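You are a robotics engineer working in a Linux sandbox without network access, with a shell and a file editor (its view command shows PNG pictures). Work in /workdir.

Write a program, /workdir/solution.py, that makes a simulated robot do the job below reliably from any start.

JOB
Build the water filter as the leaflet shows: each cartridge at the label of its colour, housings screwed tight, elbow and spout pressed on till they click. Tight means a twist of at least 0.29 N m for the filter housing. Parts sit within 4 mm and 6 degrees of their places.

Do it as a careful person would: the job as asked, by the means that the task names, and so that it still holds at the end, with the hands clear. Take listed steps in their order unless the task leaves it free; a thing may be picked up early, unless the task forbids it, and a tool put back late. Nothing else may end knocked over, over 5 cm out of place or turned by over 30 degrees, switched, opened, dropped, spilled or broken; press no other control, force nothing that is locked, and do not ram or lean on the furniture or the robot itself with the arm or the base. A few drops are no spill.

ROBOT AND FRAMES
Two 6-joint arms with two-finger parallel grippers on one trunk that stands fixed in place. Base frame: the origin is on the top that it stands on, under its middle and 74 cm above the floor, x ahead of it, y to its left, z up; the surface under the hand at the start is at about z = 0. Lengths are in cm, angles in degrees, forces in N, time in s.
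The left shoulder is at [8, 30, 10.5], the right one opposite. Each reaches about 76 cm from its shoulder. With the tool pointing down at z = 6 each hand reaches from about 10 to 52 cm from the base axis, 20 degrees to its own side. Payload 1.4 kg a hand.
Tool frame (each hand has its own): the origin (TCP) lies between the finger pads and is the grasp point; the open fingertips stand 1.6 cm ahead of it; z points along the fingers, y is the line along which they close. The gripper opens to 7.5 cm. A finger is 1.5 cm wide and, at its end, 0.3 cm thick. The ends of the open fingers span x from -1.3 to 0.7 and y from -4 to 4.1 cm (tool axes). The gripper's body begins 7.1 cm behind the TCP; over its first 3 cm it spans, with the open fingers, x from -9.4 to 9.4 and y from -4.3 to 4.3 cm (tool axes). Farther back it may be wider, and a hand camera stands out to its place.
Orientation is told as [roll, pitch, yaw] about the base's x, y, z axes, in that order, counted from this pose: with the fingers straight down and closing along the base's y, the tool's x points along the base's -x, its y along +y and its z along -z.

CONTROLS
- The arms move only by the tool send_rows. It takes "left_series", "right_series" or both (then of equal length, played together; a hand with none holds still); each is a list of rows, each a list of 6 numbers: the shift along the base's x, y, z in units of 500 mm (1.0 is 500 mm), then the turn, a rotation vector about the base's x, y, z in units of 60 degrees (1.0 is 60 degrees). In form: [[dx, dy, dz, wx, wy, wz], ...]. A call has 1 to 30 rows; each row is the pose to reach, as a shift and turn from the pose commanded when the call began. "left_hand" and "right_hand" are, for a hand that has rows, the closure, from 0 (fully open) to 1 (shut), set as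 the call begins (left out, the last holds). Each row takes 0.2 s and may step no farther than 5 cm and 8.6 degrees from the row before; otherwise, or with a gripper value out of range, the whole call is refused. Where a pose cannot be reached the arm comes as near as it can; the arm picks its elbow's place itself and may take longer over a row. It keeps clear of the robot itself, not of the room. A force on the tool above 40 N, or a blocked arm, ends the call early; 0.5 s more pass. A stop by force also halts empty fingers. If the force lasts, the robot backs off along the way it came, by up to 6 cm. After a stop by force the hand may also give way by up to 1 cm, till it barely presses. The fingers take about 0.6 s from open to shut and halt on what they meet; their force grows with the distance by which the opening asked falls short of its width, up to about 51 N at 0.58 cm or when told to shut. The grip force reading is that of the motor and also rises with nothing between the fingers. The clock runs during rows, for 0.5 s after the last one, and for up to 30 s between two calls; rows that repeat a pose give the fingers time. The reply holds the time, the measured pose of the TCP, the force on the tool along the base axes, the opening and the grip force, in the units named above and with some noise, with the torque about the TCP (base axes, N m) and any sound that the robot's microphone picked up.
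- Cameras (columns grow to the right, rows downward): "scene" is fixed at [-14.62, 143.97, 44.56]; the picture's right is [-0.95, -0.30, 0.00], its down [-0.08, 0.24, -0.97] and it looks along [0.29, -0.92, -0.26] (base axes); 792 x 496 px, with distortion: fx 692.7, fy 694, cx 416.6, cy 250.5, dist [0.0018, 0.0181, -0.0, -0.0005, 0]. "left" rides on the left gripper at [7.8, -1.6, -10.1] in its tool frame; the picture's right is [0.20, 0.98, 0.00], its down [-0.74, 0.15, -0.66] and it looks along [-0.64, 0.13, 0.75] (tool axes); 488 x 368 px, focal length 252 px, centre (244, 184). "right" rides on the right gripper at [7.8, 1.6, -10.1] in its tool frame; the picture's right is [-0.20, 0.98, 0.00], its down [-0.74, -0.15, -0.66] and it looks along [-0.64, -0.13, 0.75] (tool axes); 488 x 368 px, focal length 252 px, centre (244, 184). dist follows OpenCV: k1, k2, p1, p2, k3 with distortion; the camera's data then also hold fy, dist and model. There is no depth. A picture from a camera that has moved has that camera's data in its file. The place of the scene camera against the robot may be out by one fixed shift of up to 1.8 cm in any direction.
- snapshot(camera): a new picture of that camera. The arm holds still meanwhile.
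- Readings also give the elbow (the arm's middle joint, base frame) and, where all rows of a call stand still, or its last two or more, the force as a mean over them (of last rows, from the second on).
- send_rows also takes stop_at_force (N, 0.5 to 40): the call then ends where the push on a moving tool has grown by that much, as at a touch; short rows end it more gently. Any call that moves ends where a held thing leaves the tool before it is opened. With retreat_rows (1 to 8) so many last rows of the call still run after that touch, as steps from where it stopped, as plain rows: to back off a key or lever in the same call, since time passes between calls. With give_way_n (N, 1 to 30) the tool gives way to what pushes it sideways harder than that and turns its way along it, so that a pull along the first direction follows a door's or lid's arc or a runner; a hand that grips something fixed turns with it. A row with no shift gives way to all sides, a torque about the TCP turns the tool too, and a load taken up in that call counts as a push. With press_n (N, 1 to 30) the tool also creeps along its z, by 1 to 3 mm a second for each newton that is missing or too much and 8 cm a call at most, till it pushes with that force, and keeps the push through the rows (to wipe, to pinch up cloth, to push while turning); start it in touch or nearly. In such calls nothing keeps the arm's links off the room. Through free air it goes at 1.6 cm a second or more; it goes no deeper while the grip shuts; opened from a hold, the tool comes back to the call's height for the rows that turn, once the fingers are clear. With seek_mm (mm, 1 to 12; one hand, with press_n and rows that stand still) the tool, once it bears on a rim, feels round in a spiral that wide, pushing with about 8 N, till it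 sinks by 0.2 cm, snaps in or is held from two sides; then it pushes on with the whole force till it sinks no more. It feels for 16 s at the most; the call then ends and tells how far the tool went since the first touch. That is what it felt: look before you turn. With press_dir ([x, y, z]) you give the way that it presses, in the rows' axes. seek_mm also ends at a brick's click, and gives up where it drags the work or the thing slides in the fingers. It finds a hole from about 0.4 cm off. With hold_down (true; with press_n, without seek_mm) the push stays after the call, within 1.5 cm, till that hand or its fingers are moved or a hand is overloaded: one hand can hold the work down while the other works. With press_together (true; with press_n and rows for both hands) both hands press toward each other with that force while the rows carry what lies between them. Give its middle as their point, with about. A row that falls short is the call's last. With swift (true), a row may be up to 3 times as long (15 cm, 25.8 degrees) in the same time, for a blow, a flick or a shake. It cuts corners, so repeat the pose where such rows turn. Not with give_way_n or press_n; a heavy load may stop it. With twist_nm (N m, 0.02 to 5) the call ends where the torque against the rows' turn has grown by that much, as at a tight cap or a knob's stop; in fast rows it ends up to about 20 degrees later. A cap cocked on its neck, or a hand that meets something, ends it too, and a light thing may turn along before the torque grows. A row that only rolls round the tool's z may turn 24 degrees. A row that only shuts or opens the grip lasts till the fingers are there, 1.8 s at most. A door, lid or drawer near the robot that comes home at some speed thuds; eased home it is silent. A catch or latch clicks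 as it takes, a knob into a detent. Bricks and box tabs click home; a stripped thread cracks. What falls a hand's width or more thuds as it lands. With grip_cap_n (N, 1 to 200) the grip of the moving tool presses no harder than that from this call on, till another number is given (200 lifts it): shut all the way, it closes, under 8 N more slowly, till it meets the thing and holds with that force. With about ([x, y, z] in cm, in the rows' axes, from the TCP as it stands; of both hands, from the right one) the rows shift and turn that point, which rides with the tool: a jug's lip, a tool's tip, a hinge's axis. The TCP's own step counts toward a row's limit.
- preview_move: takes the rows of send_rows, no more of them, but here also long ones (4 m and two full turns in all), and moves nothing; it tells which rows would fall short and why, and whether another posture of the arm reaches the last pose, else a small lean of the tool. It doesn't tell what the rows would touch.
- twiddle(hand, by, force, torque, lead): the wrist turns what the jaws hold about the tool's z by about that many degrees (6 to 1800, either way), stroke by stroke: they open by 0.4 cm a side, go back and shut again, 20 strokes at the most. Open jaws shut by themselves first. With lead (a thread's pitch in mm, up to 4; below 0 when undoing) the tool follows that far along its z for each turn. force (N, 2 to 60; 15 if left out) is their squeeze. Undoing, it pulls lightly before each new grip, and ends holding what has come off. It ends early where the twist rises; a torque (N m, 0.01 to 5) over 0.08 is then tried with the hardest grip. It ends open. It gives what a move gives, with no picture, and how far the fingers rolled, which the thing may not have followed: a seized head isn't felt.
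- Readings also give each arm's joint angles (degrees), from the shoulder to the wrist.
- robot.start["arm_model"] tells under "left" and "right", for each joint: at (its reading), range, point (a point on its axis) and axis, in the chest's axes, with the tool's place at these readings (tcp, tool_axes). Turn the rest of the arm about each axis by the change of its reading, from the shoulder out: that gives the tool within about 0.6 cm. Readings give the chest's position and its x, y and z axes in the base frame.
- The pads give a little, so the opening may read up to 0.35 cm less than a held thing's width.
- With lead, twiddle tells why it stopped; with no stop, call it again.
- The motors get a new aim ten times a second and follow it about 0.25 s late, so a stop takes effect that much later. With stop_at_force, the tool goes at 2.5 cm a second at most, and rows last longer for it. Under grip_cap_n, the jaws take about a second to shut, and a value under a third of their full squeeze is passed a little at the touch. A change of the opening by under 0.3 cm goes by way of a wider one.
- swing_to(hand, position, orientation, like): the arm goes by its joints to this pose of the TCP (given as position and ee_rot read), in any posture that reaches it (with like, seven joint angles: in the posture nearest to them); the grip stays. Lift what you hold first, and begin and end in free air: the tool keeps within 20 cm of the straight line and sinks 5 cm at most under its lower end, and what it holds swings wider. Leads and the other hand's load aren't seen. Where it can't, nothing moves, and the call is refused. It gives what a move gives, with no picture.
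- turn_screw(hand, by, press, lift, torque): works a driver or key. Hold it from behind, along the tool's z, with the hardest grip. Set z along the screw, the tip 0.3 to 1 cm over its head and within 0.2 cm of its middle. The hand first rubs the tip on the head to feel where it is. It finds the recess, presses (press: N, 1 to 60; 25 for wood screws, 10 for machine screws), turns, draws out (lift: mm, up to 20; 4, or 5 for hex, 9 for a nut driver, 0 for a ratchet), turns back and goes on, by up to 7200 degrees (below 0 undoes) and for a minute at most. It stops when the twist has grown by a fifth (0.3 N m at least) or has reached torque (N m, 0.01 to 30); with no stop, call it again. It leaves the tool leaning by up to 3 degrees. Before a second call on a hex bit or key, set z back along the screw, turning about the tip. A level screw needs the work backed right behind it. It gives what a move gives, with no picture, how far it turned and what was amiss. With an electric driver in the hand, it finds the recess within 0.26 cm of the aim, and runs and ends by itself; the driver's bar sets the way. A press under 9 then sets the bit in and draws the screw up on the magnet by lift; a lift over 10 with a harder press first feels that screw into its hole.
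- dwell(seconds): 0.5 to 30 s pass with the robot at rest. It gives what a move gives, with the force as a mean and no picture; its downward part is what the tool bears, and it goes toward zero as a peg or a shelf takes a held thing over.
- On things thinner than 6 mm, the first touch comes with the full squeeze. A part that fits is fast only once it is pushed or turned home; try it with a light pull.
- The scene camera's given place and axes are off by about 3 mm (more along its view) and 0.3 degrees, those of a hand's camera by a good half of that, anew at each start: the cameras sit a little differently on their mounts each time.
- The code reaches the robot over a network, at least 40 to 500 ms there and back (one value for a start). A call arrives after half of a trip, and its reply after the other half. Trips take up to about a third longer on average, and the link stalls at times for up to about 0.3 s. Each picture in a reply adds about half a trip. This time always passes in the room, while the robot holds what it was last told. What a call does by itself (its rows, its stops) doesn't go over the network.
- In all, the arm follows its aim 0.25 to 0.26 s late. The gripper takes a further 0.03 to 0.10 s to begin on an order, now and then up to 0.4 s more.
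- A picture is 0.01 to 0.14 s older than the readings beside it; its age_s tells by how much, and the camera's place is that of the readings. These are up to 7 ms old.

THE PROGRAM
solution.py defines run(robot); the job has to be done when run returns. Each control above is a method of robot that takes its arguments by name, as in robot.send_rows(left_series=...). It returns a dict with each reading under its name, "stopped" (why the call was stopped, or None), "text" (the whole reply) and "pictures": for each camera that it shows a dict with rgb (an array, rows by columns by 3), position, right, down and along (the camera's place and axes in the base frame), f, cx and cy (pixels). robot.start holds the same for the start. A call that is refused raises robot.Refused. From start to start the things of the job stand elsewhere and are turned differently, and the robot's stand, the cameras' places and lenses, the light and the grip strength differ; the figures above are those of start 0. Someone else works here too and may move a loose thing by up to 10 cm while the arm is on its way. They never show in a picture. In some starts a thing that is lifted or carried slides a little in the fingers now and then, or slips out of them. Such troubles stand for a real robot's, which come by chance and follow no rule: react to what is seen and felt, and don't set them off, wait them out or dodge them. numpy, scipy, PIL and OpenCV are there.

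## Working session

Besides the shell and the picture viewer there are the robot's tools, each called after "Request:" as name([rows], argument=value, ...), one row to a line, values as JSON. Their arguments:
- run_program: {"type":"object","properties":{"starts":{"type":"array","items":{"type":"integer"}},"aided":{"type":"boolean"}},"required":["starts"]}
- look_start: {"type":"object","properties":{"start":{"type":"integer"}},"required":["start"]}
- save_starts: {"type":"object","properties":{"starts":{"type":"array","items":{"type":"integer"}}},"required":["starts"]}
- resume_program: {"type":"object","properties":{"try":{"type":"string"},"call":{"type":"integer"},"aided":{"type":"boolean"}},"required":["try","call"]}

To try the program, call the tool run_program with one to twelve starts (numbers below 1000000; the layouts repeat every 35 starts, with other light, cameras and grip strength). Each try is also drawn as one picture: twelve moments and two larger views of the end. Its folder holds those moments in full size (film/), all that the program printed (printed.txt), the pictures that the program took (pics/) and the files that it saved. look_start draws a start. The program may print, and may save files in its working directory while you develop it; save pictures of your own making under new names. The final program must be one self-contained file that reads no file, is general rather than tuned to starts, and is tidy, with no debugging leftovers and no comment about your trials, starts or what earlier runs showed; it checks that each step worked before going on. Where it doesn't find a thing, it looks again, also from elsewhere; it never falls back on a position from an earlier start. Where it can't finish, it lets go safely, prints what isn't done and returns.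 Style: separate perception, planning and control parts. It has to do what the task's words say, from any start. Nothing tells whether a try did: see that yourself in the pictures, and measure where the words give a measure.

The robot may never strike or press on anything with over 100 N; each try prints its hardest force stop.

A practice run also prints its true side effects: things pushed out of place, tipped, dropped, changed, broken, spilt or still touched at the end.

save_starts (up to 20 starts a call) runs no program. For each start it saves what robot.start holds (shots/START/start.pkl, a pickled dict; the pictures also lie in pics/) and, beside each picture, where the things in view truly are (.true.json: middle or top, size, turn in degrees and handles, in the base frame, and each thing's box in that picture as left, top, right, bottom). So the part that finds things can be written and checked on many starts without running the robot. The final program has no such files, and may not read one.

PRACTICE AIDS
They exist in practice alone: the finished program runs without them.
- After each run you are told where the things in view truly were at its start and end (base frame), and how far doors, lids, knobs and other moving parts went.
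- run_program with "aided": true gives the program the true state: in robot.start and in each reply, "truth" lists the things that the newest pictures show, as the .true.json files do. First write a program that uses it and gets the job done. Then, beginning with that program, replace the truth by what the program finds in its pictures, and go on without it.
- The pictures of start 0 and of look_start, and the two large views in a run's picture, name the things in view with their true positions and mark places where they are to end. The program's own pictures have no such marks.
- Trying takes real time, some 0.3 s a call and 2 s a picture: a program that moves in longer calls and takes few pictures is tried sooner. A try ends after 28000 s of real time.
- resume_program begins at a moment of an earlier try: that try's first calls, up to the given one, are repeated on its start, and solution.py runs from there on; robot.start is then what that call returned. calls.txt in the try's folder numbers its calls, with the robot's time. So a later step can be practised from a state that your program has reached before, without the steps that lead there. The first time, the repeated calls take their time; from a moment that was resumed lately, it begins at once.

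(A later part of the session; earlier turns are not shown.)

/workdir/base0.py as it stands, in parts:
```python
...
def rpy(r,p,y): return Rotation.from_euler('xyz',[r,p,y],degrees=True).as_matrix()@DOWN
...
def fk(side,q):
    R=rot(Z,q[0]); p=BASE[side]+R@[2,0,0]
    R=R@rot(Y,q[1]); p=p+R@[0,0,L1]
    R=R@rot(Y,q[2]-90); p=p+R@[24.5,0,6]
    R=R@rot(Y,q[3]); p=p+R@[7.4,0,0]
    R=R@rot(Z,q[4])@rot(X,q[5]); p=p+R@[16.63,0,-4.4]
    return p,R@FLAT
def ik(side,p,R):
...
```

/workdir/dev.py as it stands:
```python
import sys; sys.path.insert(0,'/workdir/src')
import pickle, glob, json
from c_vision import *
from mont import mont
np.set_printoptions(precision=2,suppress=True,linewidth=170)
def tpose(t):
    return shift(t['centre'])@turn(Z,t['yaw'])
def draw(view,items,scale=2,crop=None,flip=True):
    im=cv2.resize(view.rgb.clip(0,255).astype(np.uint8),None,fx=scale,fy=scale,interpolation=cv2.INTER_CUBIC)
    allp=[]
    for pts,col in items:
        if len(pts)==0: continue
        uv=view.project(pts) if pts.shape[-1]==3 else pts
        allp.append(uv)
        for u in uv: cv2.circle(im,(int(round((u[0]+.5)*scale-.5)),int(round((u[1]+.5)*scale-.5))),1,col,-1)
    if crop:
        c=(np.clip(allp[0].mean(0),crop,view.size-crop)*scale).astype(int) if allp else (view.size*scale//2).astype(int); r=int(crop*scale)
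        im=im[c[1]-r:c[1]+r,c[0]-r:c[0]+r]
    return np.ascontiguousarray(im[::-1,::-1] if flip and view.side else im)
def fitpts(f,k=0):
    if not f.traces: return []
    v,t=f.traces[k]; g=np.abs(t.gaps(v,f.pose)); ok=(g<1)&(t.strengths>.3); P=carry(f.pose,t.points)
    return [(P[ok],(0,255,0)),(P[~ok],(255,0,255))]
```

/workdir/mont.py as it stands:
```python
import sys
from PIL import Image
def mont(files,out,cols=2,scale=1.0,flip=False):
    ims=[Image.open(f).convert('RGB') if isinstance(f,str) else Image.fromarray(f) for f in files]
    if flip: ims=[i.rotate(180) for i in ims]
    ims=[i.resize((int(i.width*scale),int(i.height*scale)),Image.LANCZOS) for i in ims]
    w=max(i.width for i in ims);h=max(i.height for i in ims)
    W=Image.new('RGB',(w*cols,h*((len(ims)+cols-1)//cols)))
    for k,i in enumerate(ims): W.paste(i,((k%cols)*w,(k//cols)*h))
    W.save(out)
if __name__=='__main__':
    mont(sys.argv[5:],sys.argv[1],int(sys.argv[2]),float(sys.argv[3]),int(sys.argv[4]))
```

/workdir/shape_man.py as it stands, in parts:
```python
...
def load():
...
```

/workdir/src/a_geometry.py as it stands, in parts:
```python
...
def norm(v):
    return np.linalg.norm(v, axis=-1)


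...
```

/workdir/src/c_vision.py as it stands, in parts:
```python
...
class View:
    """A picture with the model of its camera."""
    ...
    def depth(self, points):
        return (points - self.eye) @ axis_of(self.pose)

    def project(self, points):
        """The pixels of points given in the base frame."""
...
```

```bash
cd /workdir; cat > t5.py <<'E'
from base0 import *
import glob
np.set_printoptions(precision=2,suppress=True,linewidth=170)
for n,f in enumerate(sorted(glob.glob('runs/005_*/fr.pkl'))):
    fr=pickle.load(open(f,'rb')); print(f)
    for i,(tag,qs,r) in enumerate(fr):
        if n and (tag in('ramp','step') and i not in (7,8,19,20,28)): continue
        q=ik('left',np.array(r['left_position']),rpy(*r['left_ee_rot']))
        print(tag,(qs[-1][0]+15).round(2),q-qs[-1],np.array(r['left_position'])-fk('left',qs[-1])[0],r['left_ft_force'] if n==0 else '',r['left_ft_torque'] if n==0 else '')
E
python3 t5.py
```

```text
runs/005_start23/fr.pkl
ramp 0.0 [ 0.65 -0.47  0.01 -0.08 -0.18  0.17] [0.05 0.3  0.22] [-1.1, 0.8, -0.4] [-0.03, 0.02, 0.05]
ramp 0.25 [ 0.36 -0.37  0.29 -0.27 -0.08  0.1 ] [0.01 0.18 0.06] [-4.5, 1.6, -2.8] [-0.05, -0.02, 0.06]
ramp 0.5 [ 0.19 -0.55  0.65 -0.6  -0.34  0.03] [-0.03  0.01 -0.01] [-3.4, 1.4, -3.2] [-0.06, -0.04, -0.02]
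ramp 0.75 [ 0.04 -0.1   0.17 -0.15 -0.37 -0.2 ] [-0.03 -0.1  -0.03] [-2.2, 0.6, -1.8] [0.01, -0.02, 0.04]
ramp 1.0 [ 0.18 -0.33  0.37 -0.38 -0.68 -0.06] [-0.03 -0.1  -0.01] [-2.6, 0.1, -2.2] [-0.01, 0.0, 0.03]
ramp 1.25 [-0.08 -0.27  0.3  -0.26 -0.15 -0.3 ] [-0.05 -0.1  -0.  ] [-6.1, -0.3, -2.5] [-0.04, 0.01, 0.04]
ramp 1.5 [ 0.03 -0.43  0.5  -0.26 -0.38 -0.29] [-0.14 -0.08 -0.01] [-3.5, -0.3, -2.2] [0.0, 0.0, 0.06]
ramp 1.75 [-0.21 -0.32  0.46 -0.27 -0.23 -0.02] [-0.11 -0.16 -0.04] [-5.3, 1.5, -3.9] [-0.08, -0.07, -0.02]
ramp 2.0 [ 0.04 -0.51  0.64 -0.4  -0.59 -0.07] [-0.14 -0.13 -0.03] [-2.3, -1.7, -2.3] [-0.04, -0.01, 0.04]
ramp 1.75 [ 0.11 -0.27  0.4  -0.18 -0.23  0.1 ] [-0.09  0.02 -0.04] [-3.8, 1.5, -2.4] [-0.04, -0.03, -0.03]
ramp 1.5 [ 0.21 -0.08  0.22 -0.   -0.09  0.3 ] [-0.06  0.13 -0.05] [-1.1, 0.6, 0.0] [-0.02, -0.04, -0.06]
ramp 1.25 [ 0.42  0.17 -0.07  0.11  0.01  0.6 ] [ 0.06  0.26 -0.05] [1.4, 0.6, 2.0] [-0.02, 0.02, -0.02]
ramp 1.0 [ 0.16  0.39 -0.24  0.22  0.32  0.34] [ 0.08  0.19 -0.08] [1.2, -0.2, 1.8] [0.03, 0.01, -0.06]
ramp 0.75 [ 0.24  0.38 -0.04  0.06  0.24  0.42] [ 0.09  0.21 -0.16] [3.6, -0.2, 1.7] [0.02, 0.02, -0.05]
ramp 0.5 [-0.05  0.62 -0.26  0.2   0.56  0.13] [ 0.11  0.12 -0.18] [2.5, -1.1, 1.3] [0.05, 0.01, -0.03]
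ramp 0.25 [-0.08  0.53 -0.02 -0.06  0.57  0.18] [ 0.12  0.11 -0.24] [2.8, -0.7, 0.8] [0.01, -0.02, -0.02]
ramp 0.0 [ 0.06  0.59 -0.23  0.08  0.58  0.32] [ 0.17  0.19 -0.19] [3.4, -0.1, 1.1] [0.04, 0.03, -0.02]
ramp -0.25 [ 0.25  0.57 -0.22  0.17  0.1   0.5 ] [ 0.12  0.17 -0.19] [2.9, -0.3, 1.7] [0.04, 0.0, 0.02]
ramp -0.5 [ 0.22  0.45 -0.11  0.08  0.11  0.56] [ 0.11  0.17 -0.17] [3.7, -0.9, 2.5] [0.03, 0.01, -0.01]
ramp -0.75 [ 0.15  0.58 -0.24  0.05  0.19  0.39] [ 0.17  0.12 -0.18] [5.8, -1.0, 2.4] [0.06, 0.01, 0.0]
ramp -1.0 [0.23 0.3  0.05 0.04 0.22 0.47] [ 0.07  0.21 -0.17] [5.0, -1.5, 2.5] [0.07, 0.01, -0.02]
ramp -0.75 [-0.04  0.17  0.34 -0.1   0.14  0.11] [-0.04  0.04 -0.23] [-0.6, 0.6, -1.5] [-0.02, 0.01, 0.0]
ramp -0.5 [-0.04 -0.07  0.42 -0.09 -0.14  0.1 ] [-0.12 -0.02 -0.15] [-3.5, 1.4, -3.7] [-0.03, -0.05, -0.02]
ramp -0.25 [-0.2  -0.32  0.68 -0.38 -0.19 -0.15] [-0.15 -0.14 -0.14] [0.4, 0.1, 1.1] [-0.02, 0.01, -0.05]
ramp 0.0 [-0.16 -0.16  0.29 -0.02 -0.42 -0.11] [-0.16 -0.18 -0.06] [-2.3, -0.2, -1.9] [-0.03, -0.02, 0.05]
ramp 0.25 [-0.26 -0.32  0.48 -0.26 -0.28 -0.21] [-0.15 -0.2  -0.05] [-1.9, -0.7, -1.9] [-0.02, 0.0, 0.01]
ramp 0.5 [-0.35 -0.45  0.63 -0.38 -0.23 -0.29] [-0.17 -0.24 -0.05] [-5.3, 1.1, -4.8] [-0.03, -0.05, -0.01]
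ramp 0.75 [-0.16 -0.69  0.85 -0.63 -0.46 -0.11] [-0.15 -0.2  -0.03] [-2.5, 0.9, -2.4] [-0.02, -0.07, 0.03]
ramp 1.0 [-0.18 -0.21  0.29 -0.14 -0.52 -0.11] [-0.12 -0.23 -0.03] [-2.0, 0.4, -1.8] [-0.07, -0.04, 0.03]
still 1.0 [-0.18 -0.21  0.29 -0.14 -0.52 -0.11] [-0.12 -0.23 -0.03] [-2.1, 0.3, -1.6] [-0.02, -0.03, 0.02]
still 1.0 [-0.18 -0.18  0.24 -0.11 -0.52 -0.11] [-0.11 -0.23 -0.02] [-3.0, -0.4, -1.3] [-0.03, 0.0, 0.05]
still 1.0 [-0.14 -0.26  0.33 -0.22 -0.54 -0.08] [-0.1  -0.22 -0.02] [-2.8, 0.5, -1.8] [-0.02, -0.05, 0.08]
step 1.28 [-0.21 -0.3  -0.03  0.01 -0.37  0.21] [-0.07 -0.2   0.15] [-1.2, -0.7, 0.9] [-0.01, 0.03, -0.02]
dither 1.28 [ 0.05 -0.06  0.39 -0.12  0.15  0.09] [-0.07  0.09 -0.14] [-0.2, 0.3, 1.0] [0.02, -0.01, 0.02]
step 0.27 [ 0.21  0.15  0.95 -0.31 -0.25 -0.1 ] [-0.16  0.07 -0.5 ] [4.3, 0.0, 2.1] [-0.03, 0.03, 0.03]
dither 0.27 [ 0.1  -0.08  0.09  0.16 -0.17 -0.13] [-0.11  0.02 -0.01] [3.0, -0.6, 2.2] [0.05, 0.02, 0.04]
step -0.66 [ 0.35  0.02 -0.1  -0.02  0.11  0.53] [0.11 0.24 0.04] [2.4, -0.4, 1.5] [0.03, 0.02, -0.02]
dither -0.66 [ 0.09  0.07  0.03  0.24 -0.05  0.19] [-0.09  0.08 -0.05] [0.6, 0.2, 1.2] [-0.01, 0.05, 0.02]
step -1.68 [ 0.22  0.3  -0.33 -0.15 -0.25  0.01] [ 0.21 -0.02 -0.01] [1.8, 0.2, 1.2] [-0.05, -0.01, 0.0]
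dither -1.68 [ 0.08  0.14 -0.21  0.27 -0.1   0.18] [-0.02  0.03  0.03] [0.2, 0.0, 1.2] [0.02, -0.02, -0.01]
step 1.61 [-0.31 -0.63 -0.25  0.38 -0.08 -0.05] [-0.18 -0.15  0.42] [0.6, -0.9, 2.7] [-0.02, 0.09, -0.07]
dither 1.61 [ 0.12 -0.    0.38 -0.18 -0.11  0.19] [-0.04  0.06 -0.16] [0.2, 0.1, 0.0] [-0.02, 0.01, -0.05]
dither2 -0.7 [-0.03 -0.    0.14  0.12  0.01  0.02] [-0.1   0.02 -0.05] [-3.1, 1.4, -2.7] [0.01, 0.0, 0.0]
dither2 -0.91 [-0.   -0.06  0.4  -0.38 -0.07 -0.04] [ 0.01 -0.03 -0.14] [1.1, -0.4, 0.2] [0.02, -0.01, 0.04]
dither2 0.03 [-0.13 -0.04  0.22 -0.21 -0.01 -0.11] [-0.01 -0.08 -0.07] [0.2, -0.2, -0.9] [0.04, -0.01, 0.03]
dither2 -1.82 [-0.08  0.    0.3  -0.34 -0.1  -0.28] [ 0.01 -0.1  -0.13] [-0.3, 0.4, 0.2] [-0.02, -0.01, 0.03]
dither2 1.4 [ 0.08  0.01  0.16 -0.08 -0.17 -0.18] [-0.02 -0.02 -0.07] [-0.8, 0.3, -0.4] [0.02, -0.02, 0.02]
runs/005_start34/fr.pkl
ramp 1.75 [-0.08 -0.61  0.72 -0.38 -0.41 -0.39] [-0.19 -0.15 -0.01]  
ramp 2.0 [-0.2  -0.33  0.42 -0.2  -0.29 -0.5 ] [-0.15 -0.2  -0.02]  
ramp -0.75 [ 0.23  1.01 -0.72  0.67  0.47  0.48] [ 0.16  0.26 -0.18]  
ramp -1.0 [ 0.15  0.55 -0.21  0.21  0.47  0.4 ] [ 0.12  0.22 -0.18]  
ramp 1.0 [-0.1   0.05  0.   -0.05 -0.3  -0.13] [-0.01 -0.15 -0.03]  
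still 1.0 [-0.07  0.08 -0.06  0.   -0.4  -0.1 ] [-0.01 -0.16 -0.02]  
still 1.0 [-0.05  0.09 -0.08  0.01 -0.4  -0.07] [-0.   -0.15 -0.02]  
still 1.0 [-0.09  0.1  -0.08 -0.02 -0.3  -0.12] [ 0.01 -0.15 -0.02]  
dither -0.02 [-0.06  0.25 -0.13  0.35  0.1   0.06] [-0.07  0.02 -0.08]  
dither 0.35 [ 0.01  0.24 -0.24  0.13  0.11  0.13] [ 0.07  0.03 -0.01]  
dither 0.53 [0.   0.15 0.13 0.11 0.15 0.12] [-0.06  0.07 -0.13]  
dither 0.16 [-0.14  0.31 -0.34  0.41  0.13  0.04] [-0.03 -0.02 -0.  ]  
dither 0.08 [ 0.1  -0.01  0.22  0.06  0.19  0.07] [-0.07  0.13 -0.09]  
dither2 -1.63 [-0.01 -0.31  0.85 -0.48 -0.06 -0.29] [-0.14 -0.   -0.21]  
dither2 0.38 [ 0.14 -0.02  0.14 -0.15  0.04 -0.1 ] [ 0.03  0.07 -0.05]  
dither2 -0.74 [ 0.01  0.3  -0.27  0.05 -0.19  0.01] [ 0.09 -0.08 -0.04]  
dither2 -0.84 [ 0.    0.2  -0.04 -0.11 -0.19 -0.1 ] [ 0.06 -0.08 -0.09]  
dither2 1.17 [-0.    0.25 -0.11  0.27  0.   -0.15] [-0.06  0.   -0.08]  
runs/005_start35/fr.pkl
ramp 1.75 [-0.05 -0.29  0.37 -0.14 -0.48 -0.35] [-0.14 -0.16 -0.02]  
ramp 2.0 [-0.15 -0.47  0.46 -0.18 -0.41 -0.46] [-0.19 -0.2   0.03]  
ramp -0.75 [ 0.27  0.82 -0.55  0.41  0.35  0.32] [ 0.18  0.23 -0.16]  
ramp -1.0 [ 0.15  0.61 -0.19  0.26  0.32  0.2 ] [ 0.08  0.17 -0.22]  
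ramp 1.0 [ 0.06 -0.56  0.59 -0.37 -0.64 -0.27] [-0.15 -0.14  0.01]  
still 1.0 [ 0.03 -0.57  0.59 -0.37 -0.54 -0.31] [-0.15 -0.13  0.02]  
still 1.0 [ 0.03 -0.55  0.57 -0.36 -0.54 -0.3 ] [-0.14 -0.13  0.02]  
still 1.0 [ 0.05 -0.62  0.65 -0.47 -0.56 -0.29] [-0.13 -0.13  0.02]  
dither -0.65 [-0.06  0.21 -0.17  0.14  0.08 -0.07] [ 0.02 -0.02 -0.03]  
dither -1.52 [ 0.1   0.18 -0.1   0.3  -0.23  0.24] [-0.07  0.02 -0.05]  
dither 0.04 [ 0.06  0.21 -0.15  0.26  0.08 -0.03] [-0.02  0.06 -0.04]  
dither 0.58 [ 0.02 -0.01  0.27 -0.15 -0.05 -0.03] [-0.03  0.   -0.11]  
dither 0.68 [-0.03  0.29 -0.23  0.34 -0.09  0.01] [-0.04 -0.03 -0.05]  
dither2 -2.04 [ 0.21  0.14 -0.06 -0.08 -0.34  0.04] [ 0.07 -0.   -0.05]  
dither2 -1.0 [-0.06  0.4  -0.15  0.04  0.12 -0.21] [ 0.07 -0.03 -0.14]  
dither2 -0.24 [-0.06  0.26  0.11  0.2   0.07 -0.07] [-0.09  0.   -0.17]  
dither2 1.49 [ 0.17 -0.   -0.07  0.02 -0.28 -0.1 ] [0.01 0.   0.03]  
dither2 -1.47 [ 0.08  0.09 -0.04 -0.16 -0.1  -0.1 ] [ 0.09 -0.02 -0.03]  
```

```bash
cd /workdir
cat > t6.py <<'E'
from dev import *
D=pickle.load(open('runs/005_start35/data.pkl','rb'))
o=[]
for d in D:
    c=d['cam']; v=View(d['pic'],None,c,0); ts=[t for t in d['truth'] if t['name']==d['tag']]
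    import base0 as b0
    if len(o)<3: R=b0.rpy(*d['read'][c+'_ee_rot']); print(R.T@(v.eye-d['read'][c+'_position']))
    if not ts or 'seal' in d['tag']: continue
    t=min(ts,key=lambda t:norm(v.project(np.array(t['centre']))-[244,110])); P=np.array(t['centre']); u=v.project(P); r=max(t['size'])*.8/v.depth(P)*252+8
    im=cv2.warpAffine(d['pic']['rgb'],np.array([[-r/130,0,u[0]+r],[0,-r/130,u[1]+r]]),(260,260),flags=cv2.INTER_CUBIC|cv2.WARP_INVERSE_MAP)
    o.append(im)
mont(o[2:],'v/a.png',6)
print([t for t in D[0]['truth'] if 'spout' in t['name']])
E
python3 t6.py; grep -o '"name": "swan[^}]*' shots/35/pics/000_scene.true.json
```

```text
[  7.8   -1.64 -10.14]
[  7.81  -1.58 -10.08]
[  7.8   -1.6  -10.09]
[  7.81  -1.61 -10.13]
[  7.83  -1.58 -10.1 ]
[  7.83  -1.58 -10.13]
[  7.81  -1.57 -10.14]
[  7.74  -1.57 -10.1 ]
[{'name': 'swan-neck spout', 'centre': [45.0, 1.5, 7.1], 'size': [3.8, 7.9, 12.7], 'yaw': -90.0, 'tilt': 0, 'foot_top_z': [0.7, 13.4]}]
"name": "swan-neck spout", "centre": [45.0, 1.5, 7.1], "size": [3.8, 7.9, 12.7], "yaw": -90.0, "tilt": 0, "foot_top_z": [0.7, 13.4], "box": [496, 167, 522, 218]
```

View /workdir/v/a.png

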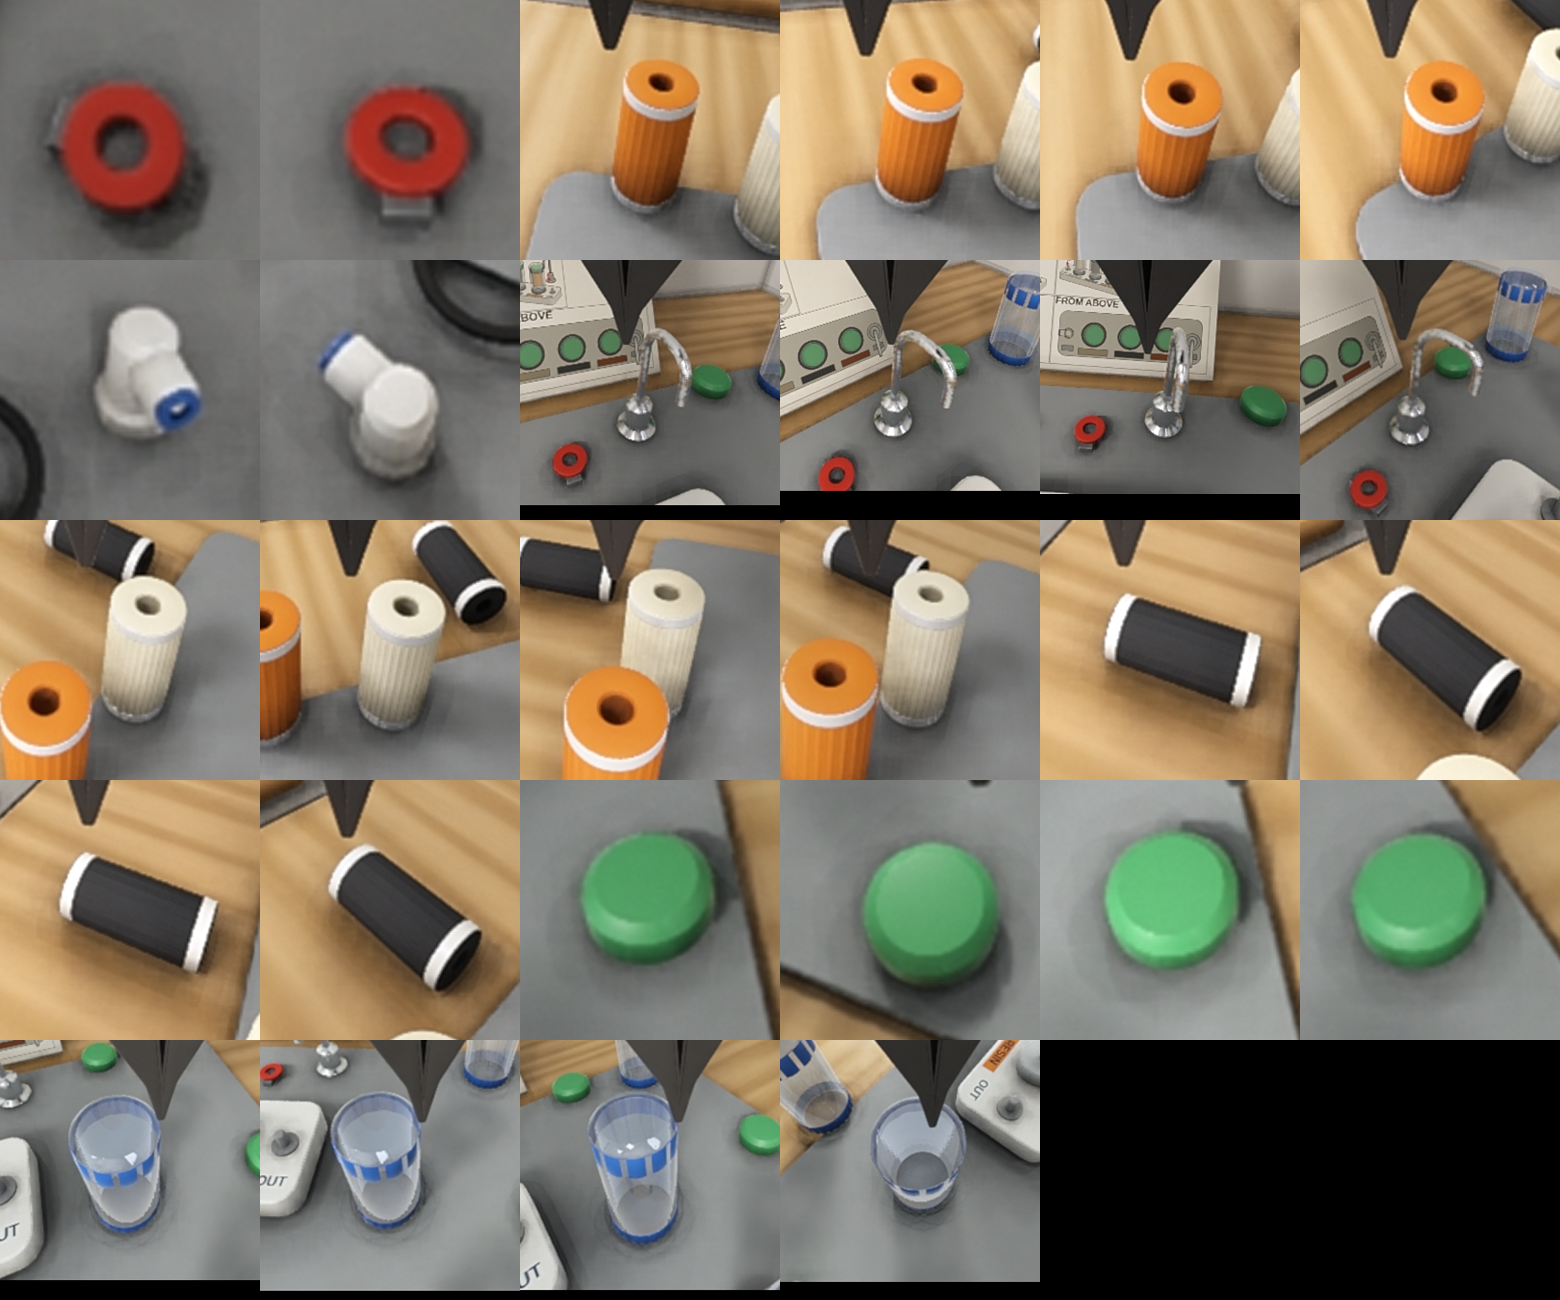

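```bash
cd /workdir && ls && cat src/a_geometry.py && cat src/c_vision.py
```

```text
base0.py
dev.py
dump.py
dump2.py
e1.py
e2.py
e3.py
geo.py
gripmask.pkl
kin.py
manposes.pkl
mont.py
pics
runs
shape_man.py
shapefit.py
shots
solution.py
src
start0
t1.py
t2.py
t3.py
t4.py
t5.py
t6.py
v
import itertools
from dataclasses import dataclass, field

import cv2
import numpy as np
from scipy.optimize import least_squares
from scipy.spatial.transform import Rotation

# ======================================================================================
# Geometry. Lengths are in cm and angles in degrees; a pose is a 4 x 4 matrix.
# ======================================================================================

X, Y, Z = np.eye(3)


def norm(v):
    return np.linalg.norm(v, axis=-1)


def unit(v):
    return np.asarray(v) / np.maximum(norm(v), 1e-12)[..., None]


def wrap(angle):
    return (angle + 180.0) % 360.0 - 180.0


def heading(v):
    return np.degrees(np.arctan2(v[..., 1], v[..., 0]))


def angle_between(a, b):
    return np.degrees(np.arccos(np.clip(np.sum(unit(a) * unit(b), -1), -1.0, 1.0)))


def shift(v):
    """The pose(s) that shift by v."""
    v = np.asarray(v, float)
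    pose = np.tile(np.eye(4), v.shape[:-1] + (1, 1))
    pose[..., :3, 3] = v
    return pose


def turn(axis, angle=1.0):
    """The pose(s) that turn by the rotation vector axis * angle."""
    vector = np.asarray(axis, float) * np.asarray(angle, float)[..., None]
    pose = np.tile(np.eye(4), vector.shape[:-1] + (1, 1))
    matrix = Rotation.from_rotvec(vector.reshape(-1, 3), degrees=True).as_matrix()
    pose[..., :3, :3] = matrix.reshape(vector.shape[:-1] + (3, 3))
    return pose


def frame(x_axis, y_axis, z_axis, origin):
    pose = np.eye(4)
    pose[:3, :3] = Rotation.from_matrix(np.column_stack([x_axis, y_axis, z_axis])).as_matrix()
    pose[:3, 3] = origin
    return pose


def inverse(pose):
    return np.linalg.inv(pose)


def place_of(pose):
    return pose[..., :3, 3]


def axis_of(pose):
    return pose[..., :3, 2]


def turn_of(pose):
    return Rotation.from_matrix(pose[..., :3, :3]).as_rotvec(degrees=True)


def carry(pose, points):
    """Points (n x 3) moved by one pose, or by each of a stack of poses."""
    return np.asarray(points) @ np.swapaxes(pose[..., :3, :3], -1, -2) + pose[..., None, :3, 3]


def nudge(step):
    """The pose(s) of a step: three shifts and a rotation vector."""
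    step = np.asarray(step, float)
    return shift(step[..., :3]) @ turn(step[..., 3:])


def step_of(pose):
    return np.concatenate([place_of(pose), turn_of(pose)], -1)


def about(point, pose):
    """The same motion, made about a point instead of the origin."""
    return shift(point) @ pose @ shift(-np.asarray(point))


def swing(a, b):
    """The shortest turn that takes direction a to direction b."""
    return turn(unit(np.cross(a, b)), angle_between(a, b))


def blend(start, goal, fractions):
    """Poses on the straight way between two poses."""
    fractions = np.asarray(fractions, float)
    poses = turn(turn_of(goal @ inverse(start)), fractions) @ start
    poses[..., :3, 3] = place_of(start) + fractions[..., None] * (place_of(goal) - place_of(start))
    return poses


def circle(radius, height, centre=(0.0, 0.0), count=48):
    angles = np.arange(count) * 2 * np.pi / count
    return np.column_stack([centre[0] + radius * np.cos(angles), centre[1] + radius * np.sin(angles),
                            np.full(count, height)])


def lathe(profile, centre=(0.0, 0.0), count=48):
    """Points on the round body whose profile is a list of (radius, height)."""
    return np.vstack([circle(radius, height, centre, count) for radius, height in profile])


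def grid(*ranges):
    return np.array(list(itertools.product(*ranges)), float)


def rounded_rectangle(half_x, half_y, radius, height):
    arc = circle(radius, height)
    return np.vstack([arc + [x * (half_x - radius), y * (half_y - radius), 0] for x, y in grid((-1, 1), (-1, 1))])
from a_geometry import *
# ======================================================================================
# Perception 1: pictures, and the fitting of a body's contours to them
# ======================================================================================

SIDES = {"left": 1.0, "right": -1.0}


def camera_mount(side):
    """The pose of a hand's camera in its tool frame."""
    s = SIDES[side]
    right, along = np.array([0.2032 * s, 0.9791, 0.0]), np.array([-0.6425, 0.1333 * s, 0.7546])
    return frame(right, np.cross(along, right), along, [7.77, -1.6 * s, -10.13])


# Sections of a finger in the tool frame: z, least x, greatest x, thickness.
FINGER = ((1.6, -0.6, 0.7, 0.2), (-1.4, -2.6, 0.75, 0.65), (-5.2, -5.3, 0.8, 2.3), (-7.0, -9.4, 0.8, 2.3))


def gripper_pieces(side, opening):
    """The gripper as convex clouds of points in the tool frame."""
    half, s = opening / 2, SIDES[side]
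    pieces = [grid((-9.0, 0.2), (-4.3, 4.3), (-7.0, -9.0)),
              grid((-1.0, 0.7), (s * (half - 3.6), s * half), (-6.4, -7.1))]
    for way in (-1, 1):
        sections = [grid((low, high), (way * half, way * (half + thick)), [z]) for z, low, high, thick in FINGER]
        pieces += [np.vstack(pair) for pair in itertools.pairwise(sections)]
    return pieces


class View:
    """A picture with the model of its camera."""

    def __init__(self, picture, pose=None, side=None, opening=0.0):
        self.rgb = cv2.GaussianBlur(np.asarray(picture["rgb"], np.float32), (0, 0), 0.6)
        self.focal = np.array([picture["f"], picture.get("fy", picture["f"])])
        self.centre = np.array([picture["cx"], picture["cy"]]) - 0.5
        self.lens = picture.get("dist")
        self.size = np.array(self.rgb.shape[1::-1])
        self.side = side
        self.pose = pose
        if pose is None:
            self.pose = frame(picture["right"], picture["down"], picture["along"], picture["position"])
        self.gripper = np.zeros(self.rgb.shape[:2], np.uint8)
        if side:
            tool = self.pose @ inverse(camera_mount(side))
            self.gripper = self.cover([carry(tool, piece) for piece in gripper_pieces(side, opening)], 5)

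    @property
    def eye(self):
        return place_of(self.pose)

    def depth(self, points):
        return (points - self.eye) @ axis_of(self.pose)

    def project(self, points):
        """The pixels of points given in the base frame."""
        local = (points - self.eye) @ self.pose[:3, :3]
        flat = np.clip(local[..., :2] / np.maximum(local[..., 2:], 0.05), -40, 40)
        if self.lens is not None:
            square = np.minimum(np.sum(flat ** 2, -1, keepdims=True), 1.5)
            k1, k2, p1, p2, k3 = self.lens
            flat = (flat * (1 + square * (k1 + square * (k2 + square * k3)))
                    + 2 * flat * (flat @ [p2, p1])[..., None] + square * [p2, p1])
        return flat * self.focal + self.centre

    def cover(self, clouds, margin=0):
        """The mask of what convex clouds of points (base frame) cover, grown by a margin in pixels."""
        mask = np.zeros(self.rgb.shape[:2], np.uint8)
        for cloud in clouds:
            cloud = cloud[self.depth(cloud) > 0.5]
            if len(cloud) > 2:
                hull = cv2.convexHull(np.round(self.project(cloud)).astype(np.int32))
                cv2.fillConvexPoly(mask, hull, 1)
                if margin:
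                    cv2.polylines(mask, [hull], True, 1, 2 * margin)
        return mask

    def shows(self, pixels, hidden=None):
        """Which pixels lie in the picture, clear of the gripper and of a mask."""
        inside = np.all((pixels > 2) & (pixels < self.size - 3), -1)
        return inside & (pick(self.gripper if hidden is None else self.gripper | hidden, pixels) == 0)


def pick(image, pixels):
    """The values of the nearest pixels."""
    columns = np.clip(np.round(pixels[..., 0]), 0, image.shape[1] - 1).astype(int)
    rows = np.clip(np.round(pixels[..., 1]), 0, image.shape[0] - 1).astype(int)
    return image[rows, columns]


# What a surface has more of than its surroundings, as weights of red, green and blue.
LIGHTER = np.array([0.2, 0.3, 0.5])
DARKER = np.array([-0.4, -0.4, -0.2])
REDDER = np.array([0.7, -0.7, 0.0])
GREENER = np.array([-0.8, 1.1, -0.3])
BLUER = np.array([-0.8, -0.2, 1.0])
YELLOWER = np.array([0.7, 0.3, -1.0])


@dataclass
class Silhouette:
    """The outline of a convex cloud of points. Without a contrast, any change of colour counts."""
    cloud: np.ndarray
    contrast: np.ndarray = None
    weight: float = 1.0
    behind: tuple = ()

    def sample(self, view, pose):
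        """Points on the contour (body frame) and their outward normals in the picture."""
        cloud = self.cloud[view.depth(carry(pose, self.cloud)) > 2.0]
        if len(cloud) < 3:
            return np.zeros((0, 3)), np.zeros((0, 2))
        pixels = view.project(carry(pose, cloud))
        order = cv2.convexHull(pixels.astype(np.float32), returnPoints=False)[:, 0]
        order = np.append(order, order[0])
        sides = np.diff(pixels[order], axis=0)
        length = np.append(0, np.cumsum(np.minimum(norm(sides), 200.0)))
        count = int(np.clip(length[-1] / 4, 16, 400))
        along = np.interp((np.arange(count) + 0.5) / count * length[-1], length, np.arange(len(order)))
        index = np.minimum(along.astype(int), len(sides) - 1)
        points = cloud[order[index]] + (along - index)[:, None] * (cloud[order[index + 1]] - cloud[order[index]])
        return points, unit(sides[index, ::-1] * [1, -1])


@dataclass
class Tube:
    """Both outlines of a round tube along a curve."""
    curve: np.ndarray
    radius: float
    contrast: np.ndarray = None
    weight: float = 1.0
    behind: tuple = ()

    def sample(self, view, pose):
        sight = self.curve - carry(inverse(pose), [view.eye])
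        out = self.radius * unit(np.cross(np.gradient(self.curve, axis=0), sight))
        middles, points = np.vstack([self.curve, self.curve]), np.vstack([self.curve + out, self.curve - out])
        return points, unit(view.project(carry(pose, points)) - view.project(carry(pose, middles)))


@dataclass
class Rim:
    """A circle on a round body where the colour changes, as far as its surface faces the camera."""
    radius: float
    height: float
    out: tuple
    facing: tuple
    contrast: np.ndarray = None
    weight: float = 1.0
    behind: tuple = ()

    def sample(self, view, pose):
        """'out' (away from the coloured side) and 'facing' are given as (radial, axial) directions."""
        points, radial = circle(self.radius, self.height), circle(1.0, 0.0)
        sight = unit(carry(inverse(pose), [view.eye]) - points)
        seen = np.sum(sight * unit(self.facing[0] * radial + self.facing[1] * Z), 1) > 0.15
        pixels = view.project(carry(pose, points))
        normals = unit((np.roll(pixels, -1, 0) - np.roll(pixels, 1, 0))[:, ::-1] * [1, -1])
        out = view.project(carry(pose, points + 0.1 * (self.out[0] * radial + self.out[1] * Z))) - pixels
        return points[seen], (normals * np.sign(np.sum(normals * out, 1))[:, None])[seen]


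@dataclass
class Trace:
    """The visible contour points of a body in one view, and the edges found for them."""
    points: np.ndarray
    normals: np.ndarray
    contrasts: np.ndarray
    weights: np.ndarray
    edges: np.ndarray = None
    strengths: np.ndarray = None

    def gaps(self, view, pose):
        """How far, in pixels, each contour point lies outside its edge."""
        return np.sum((view.project(carry(pose, self.points)) - self.edges) * self.normals, -1)


def trace(view, contours, pose, hidden=None):
    columns = []
    for contour in contours:
        points, normals = contour.sample(view, pose)
        pixels = view.project(carry(pose, points))
        seen = view.shows(pixels, hidden)
        if contour.behind and seen.any():
            seen &= pick(view.cover([carry(pose, cloud) for cloud in contour.behind], 2), pixels) == 0
        contrast = np.zeros(3) if contour.contrast is None else contour.contrast
        columns.append((points[seen], normals[seen], np.tile(contrast, (seen.sum(), 1)),
                        np.full(seen.sum(), contour.weight)))
    return Trace(*map(np.concatenate, zip(*columns)))


def edge_response(change, contrasts):
    """How much a change of colour from outside to inside looks like the expected edge."""
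    signed = np.sum(change * contrasts, -1)
    return np.where(contrasts.any(-1), np.maximum(signed, 0), 0.6 * norm(change))


def find_edges(view, outline, pose, reach):
    """Look along each normal, up to 'reach' pixels, for the best edge."""
    offsets = np.arange(-reach - 2, reach + 2.1, 0.5)
    pixels = view.project(carry(pose, outline.points))
    probes = (pixels[:, None] + offsets[:, None] * outline.normals[:, None]).astype(np.float32)
    colours = cv2.remap(view.rgb, probes, None, cv2.INTER_CUBIC, borderMode=cv2.BORDER_REPLICATE)
    response = edge_response(colours[:, :-4] - colours[:, 4:], outline.contrasts[:, None])
    before, middle, after, offsets = response[:, :-2], response[:, 1:-1], response[:, 2:], offsets[3:-3]
    merit = middle / (middle + 25) * np.exp(-0.5 * (offsets / reach) ** 2) * ((middle >= before) & (middle > after))
    best = np.arange(len(pixels)), merit.argmax(1)
    bend = np.maximum(2 * middle[best] - before[best] - after[best], 1e-6)
    found = offsets[best[1]] + np.clip(0.25 * (after[best] - before[best]) / bend, -0.25, 0.25)
    outline.edges = pixels + found[:, None] * outline.normals
    outline.strengths = np.clip((middle[best] - 3) / 9, 0, 1) * (merit[best] > 0)


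def rank_poses(view, contours, pose, candidates, hidden=None, blur=2.0):
    """How well the contours, as seen at 'pose', match the picture's edges at each candidate pose."""
    outline = trace(view, contours, pose, hidden)
    keep = slice(None, None, len(outline.points) // 160 + 1)
    normals, weights = outline.normals[keep], outline.weights[keep]
    smooth = cv2.GaussianBlur(view.rgb, (0, 0), blur)
    pixels = view.project(carry(candidates, outline.points[keep]))
    change = pick(smooth, pixels - blur * normals) - pick(smooth, pixels + blur * normals)
    response = edge_response(change, outline.contrasts[keep]) * view.shows(pixels, hidden)
    return response / (response + 25) @ weights / max(weights.sum(), 1.0)


@dataclass
class Fit:
    pose: np.ndarray
    support: float  # the share of the visible contour that lies on an edge
    count: float  # the number of such contour points
    information: np.ndarray  # what the pictures tell of a step of the body, in its own frame
    traces: list


EDGE_NOISE = 0.8


def fit_body(views, contours, pose, spread, hidden=None, start=None, reaches=(6, 4, 3, 2, 2)):
    """Move a body till its contours lie on the edges of the views.

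    'spread' tells how far it may be from 'pose': three shifts and three turns in its own frame.
    """
    hidden = hidden or [None] * len(views)
    stiffness = np.diag(np.asarray(spread, float) ** -2)
    probes = nudge(np.vstack([np.zeros(6), 0.01 * np.eye(6)]))
    current = pose if start is None else start
    for reach in reaches:
        traces = [(view, trace(view, contours, current, mask)) for view, mask in zip(views, hidden)]
        traces = [(view, outline) for view, outline in traces if len(outline.points)]
        if not traces:
            return Fit(pose, 0.0, 0.0, np.zeros((6, 6)), [])
        for view, outline in traces:
            find_edges(view, outline, current, reach)
        weights = np.concatenate([outline.weights for _, outline in traces])
        strengths = np.concatenate([outline.strengths for _, outline in traces])
        for scale in (0.6 * reach, 0.35 * reach, 0.25 * reach):
            gaps = np.hstack([outline.gaps(view, current @ probes) for view, outline in traces])
            slopes = (gaps[1:] - gaps[0]) / 0.01
            weighted = slopes * weights * strengths / (1 + (gaps[0] / scale) ** 2) / EDGE_NOISE ** 2
            information = weighted @ slopes.T
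            pull = weighted @ gaps[0] + stiffness @ step_of(inverse(pose) @ current)
            current = current @ nudge(-np.linalg.solve(information + stiffness, pull))
    count = np.sum(weights * strengths * np.exp(-0.5 * gaps[0] ** 2))
    return Fit(current, count / weights.sum(), count, information, traces)
```

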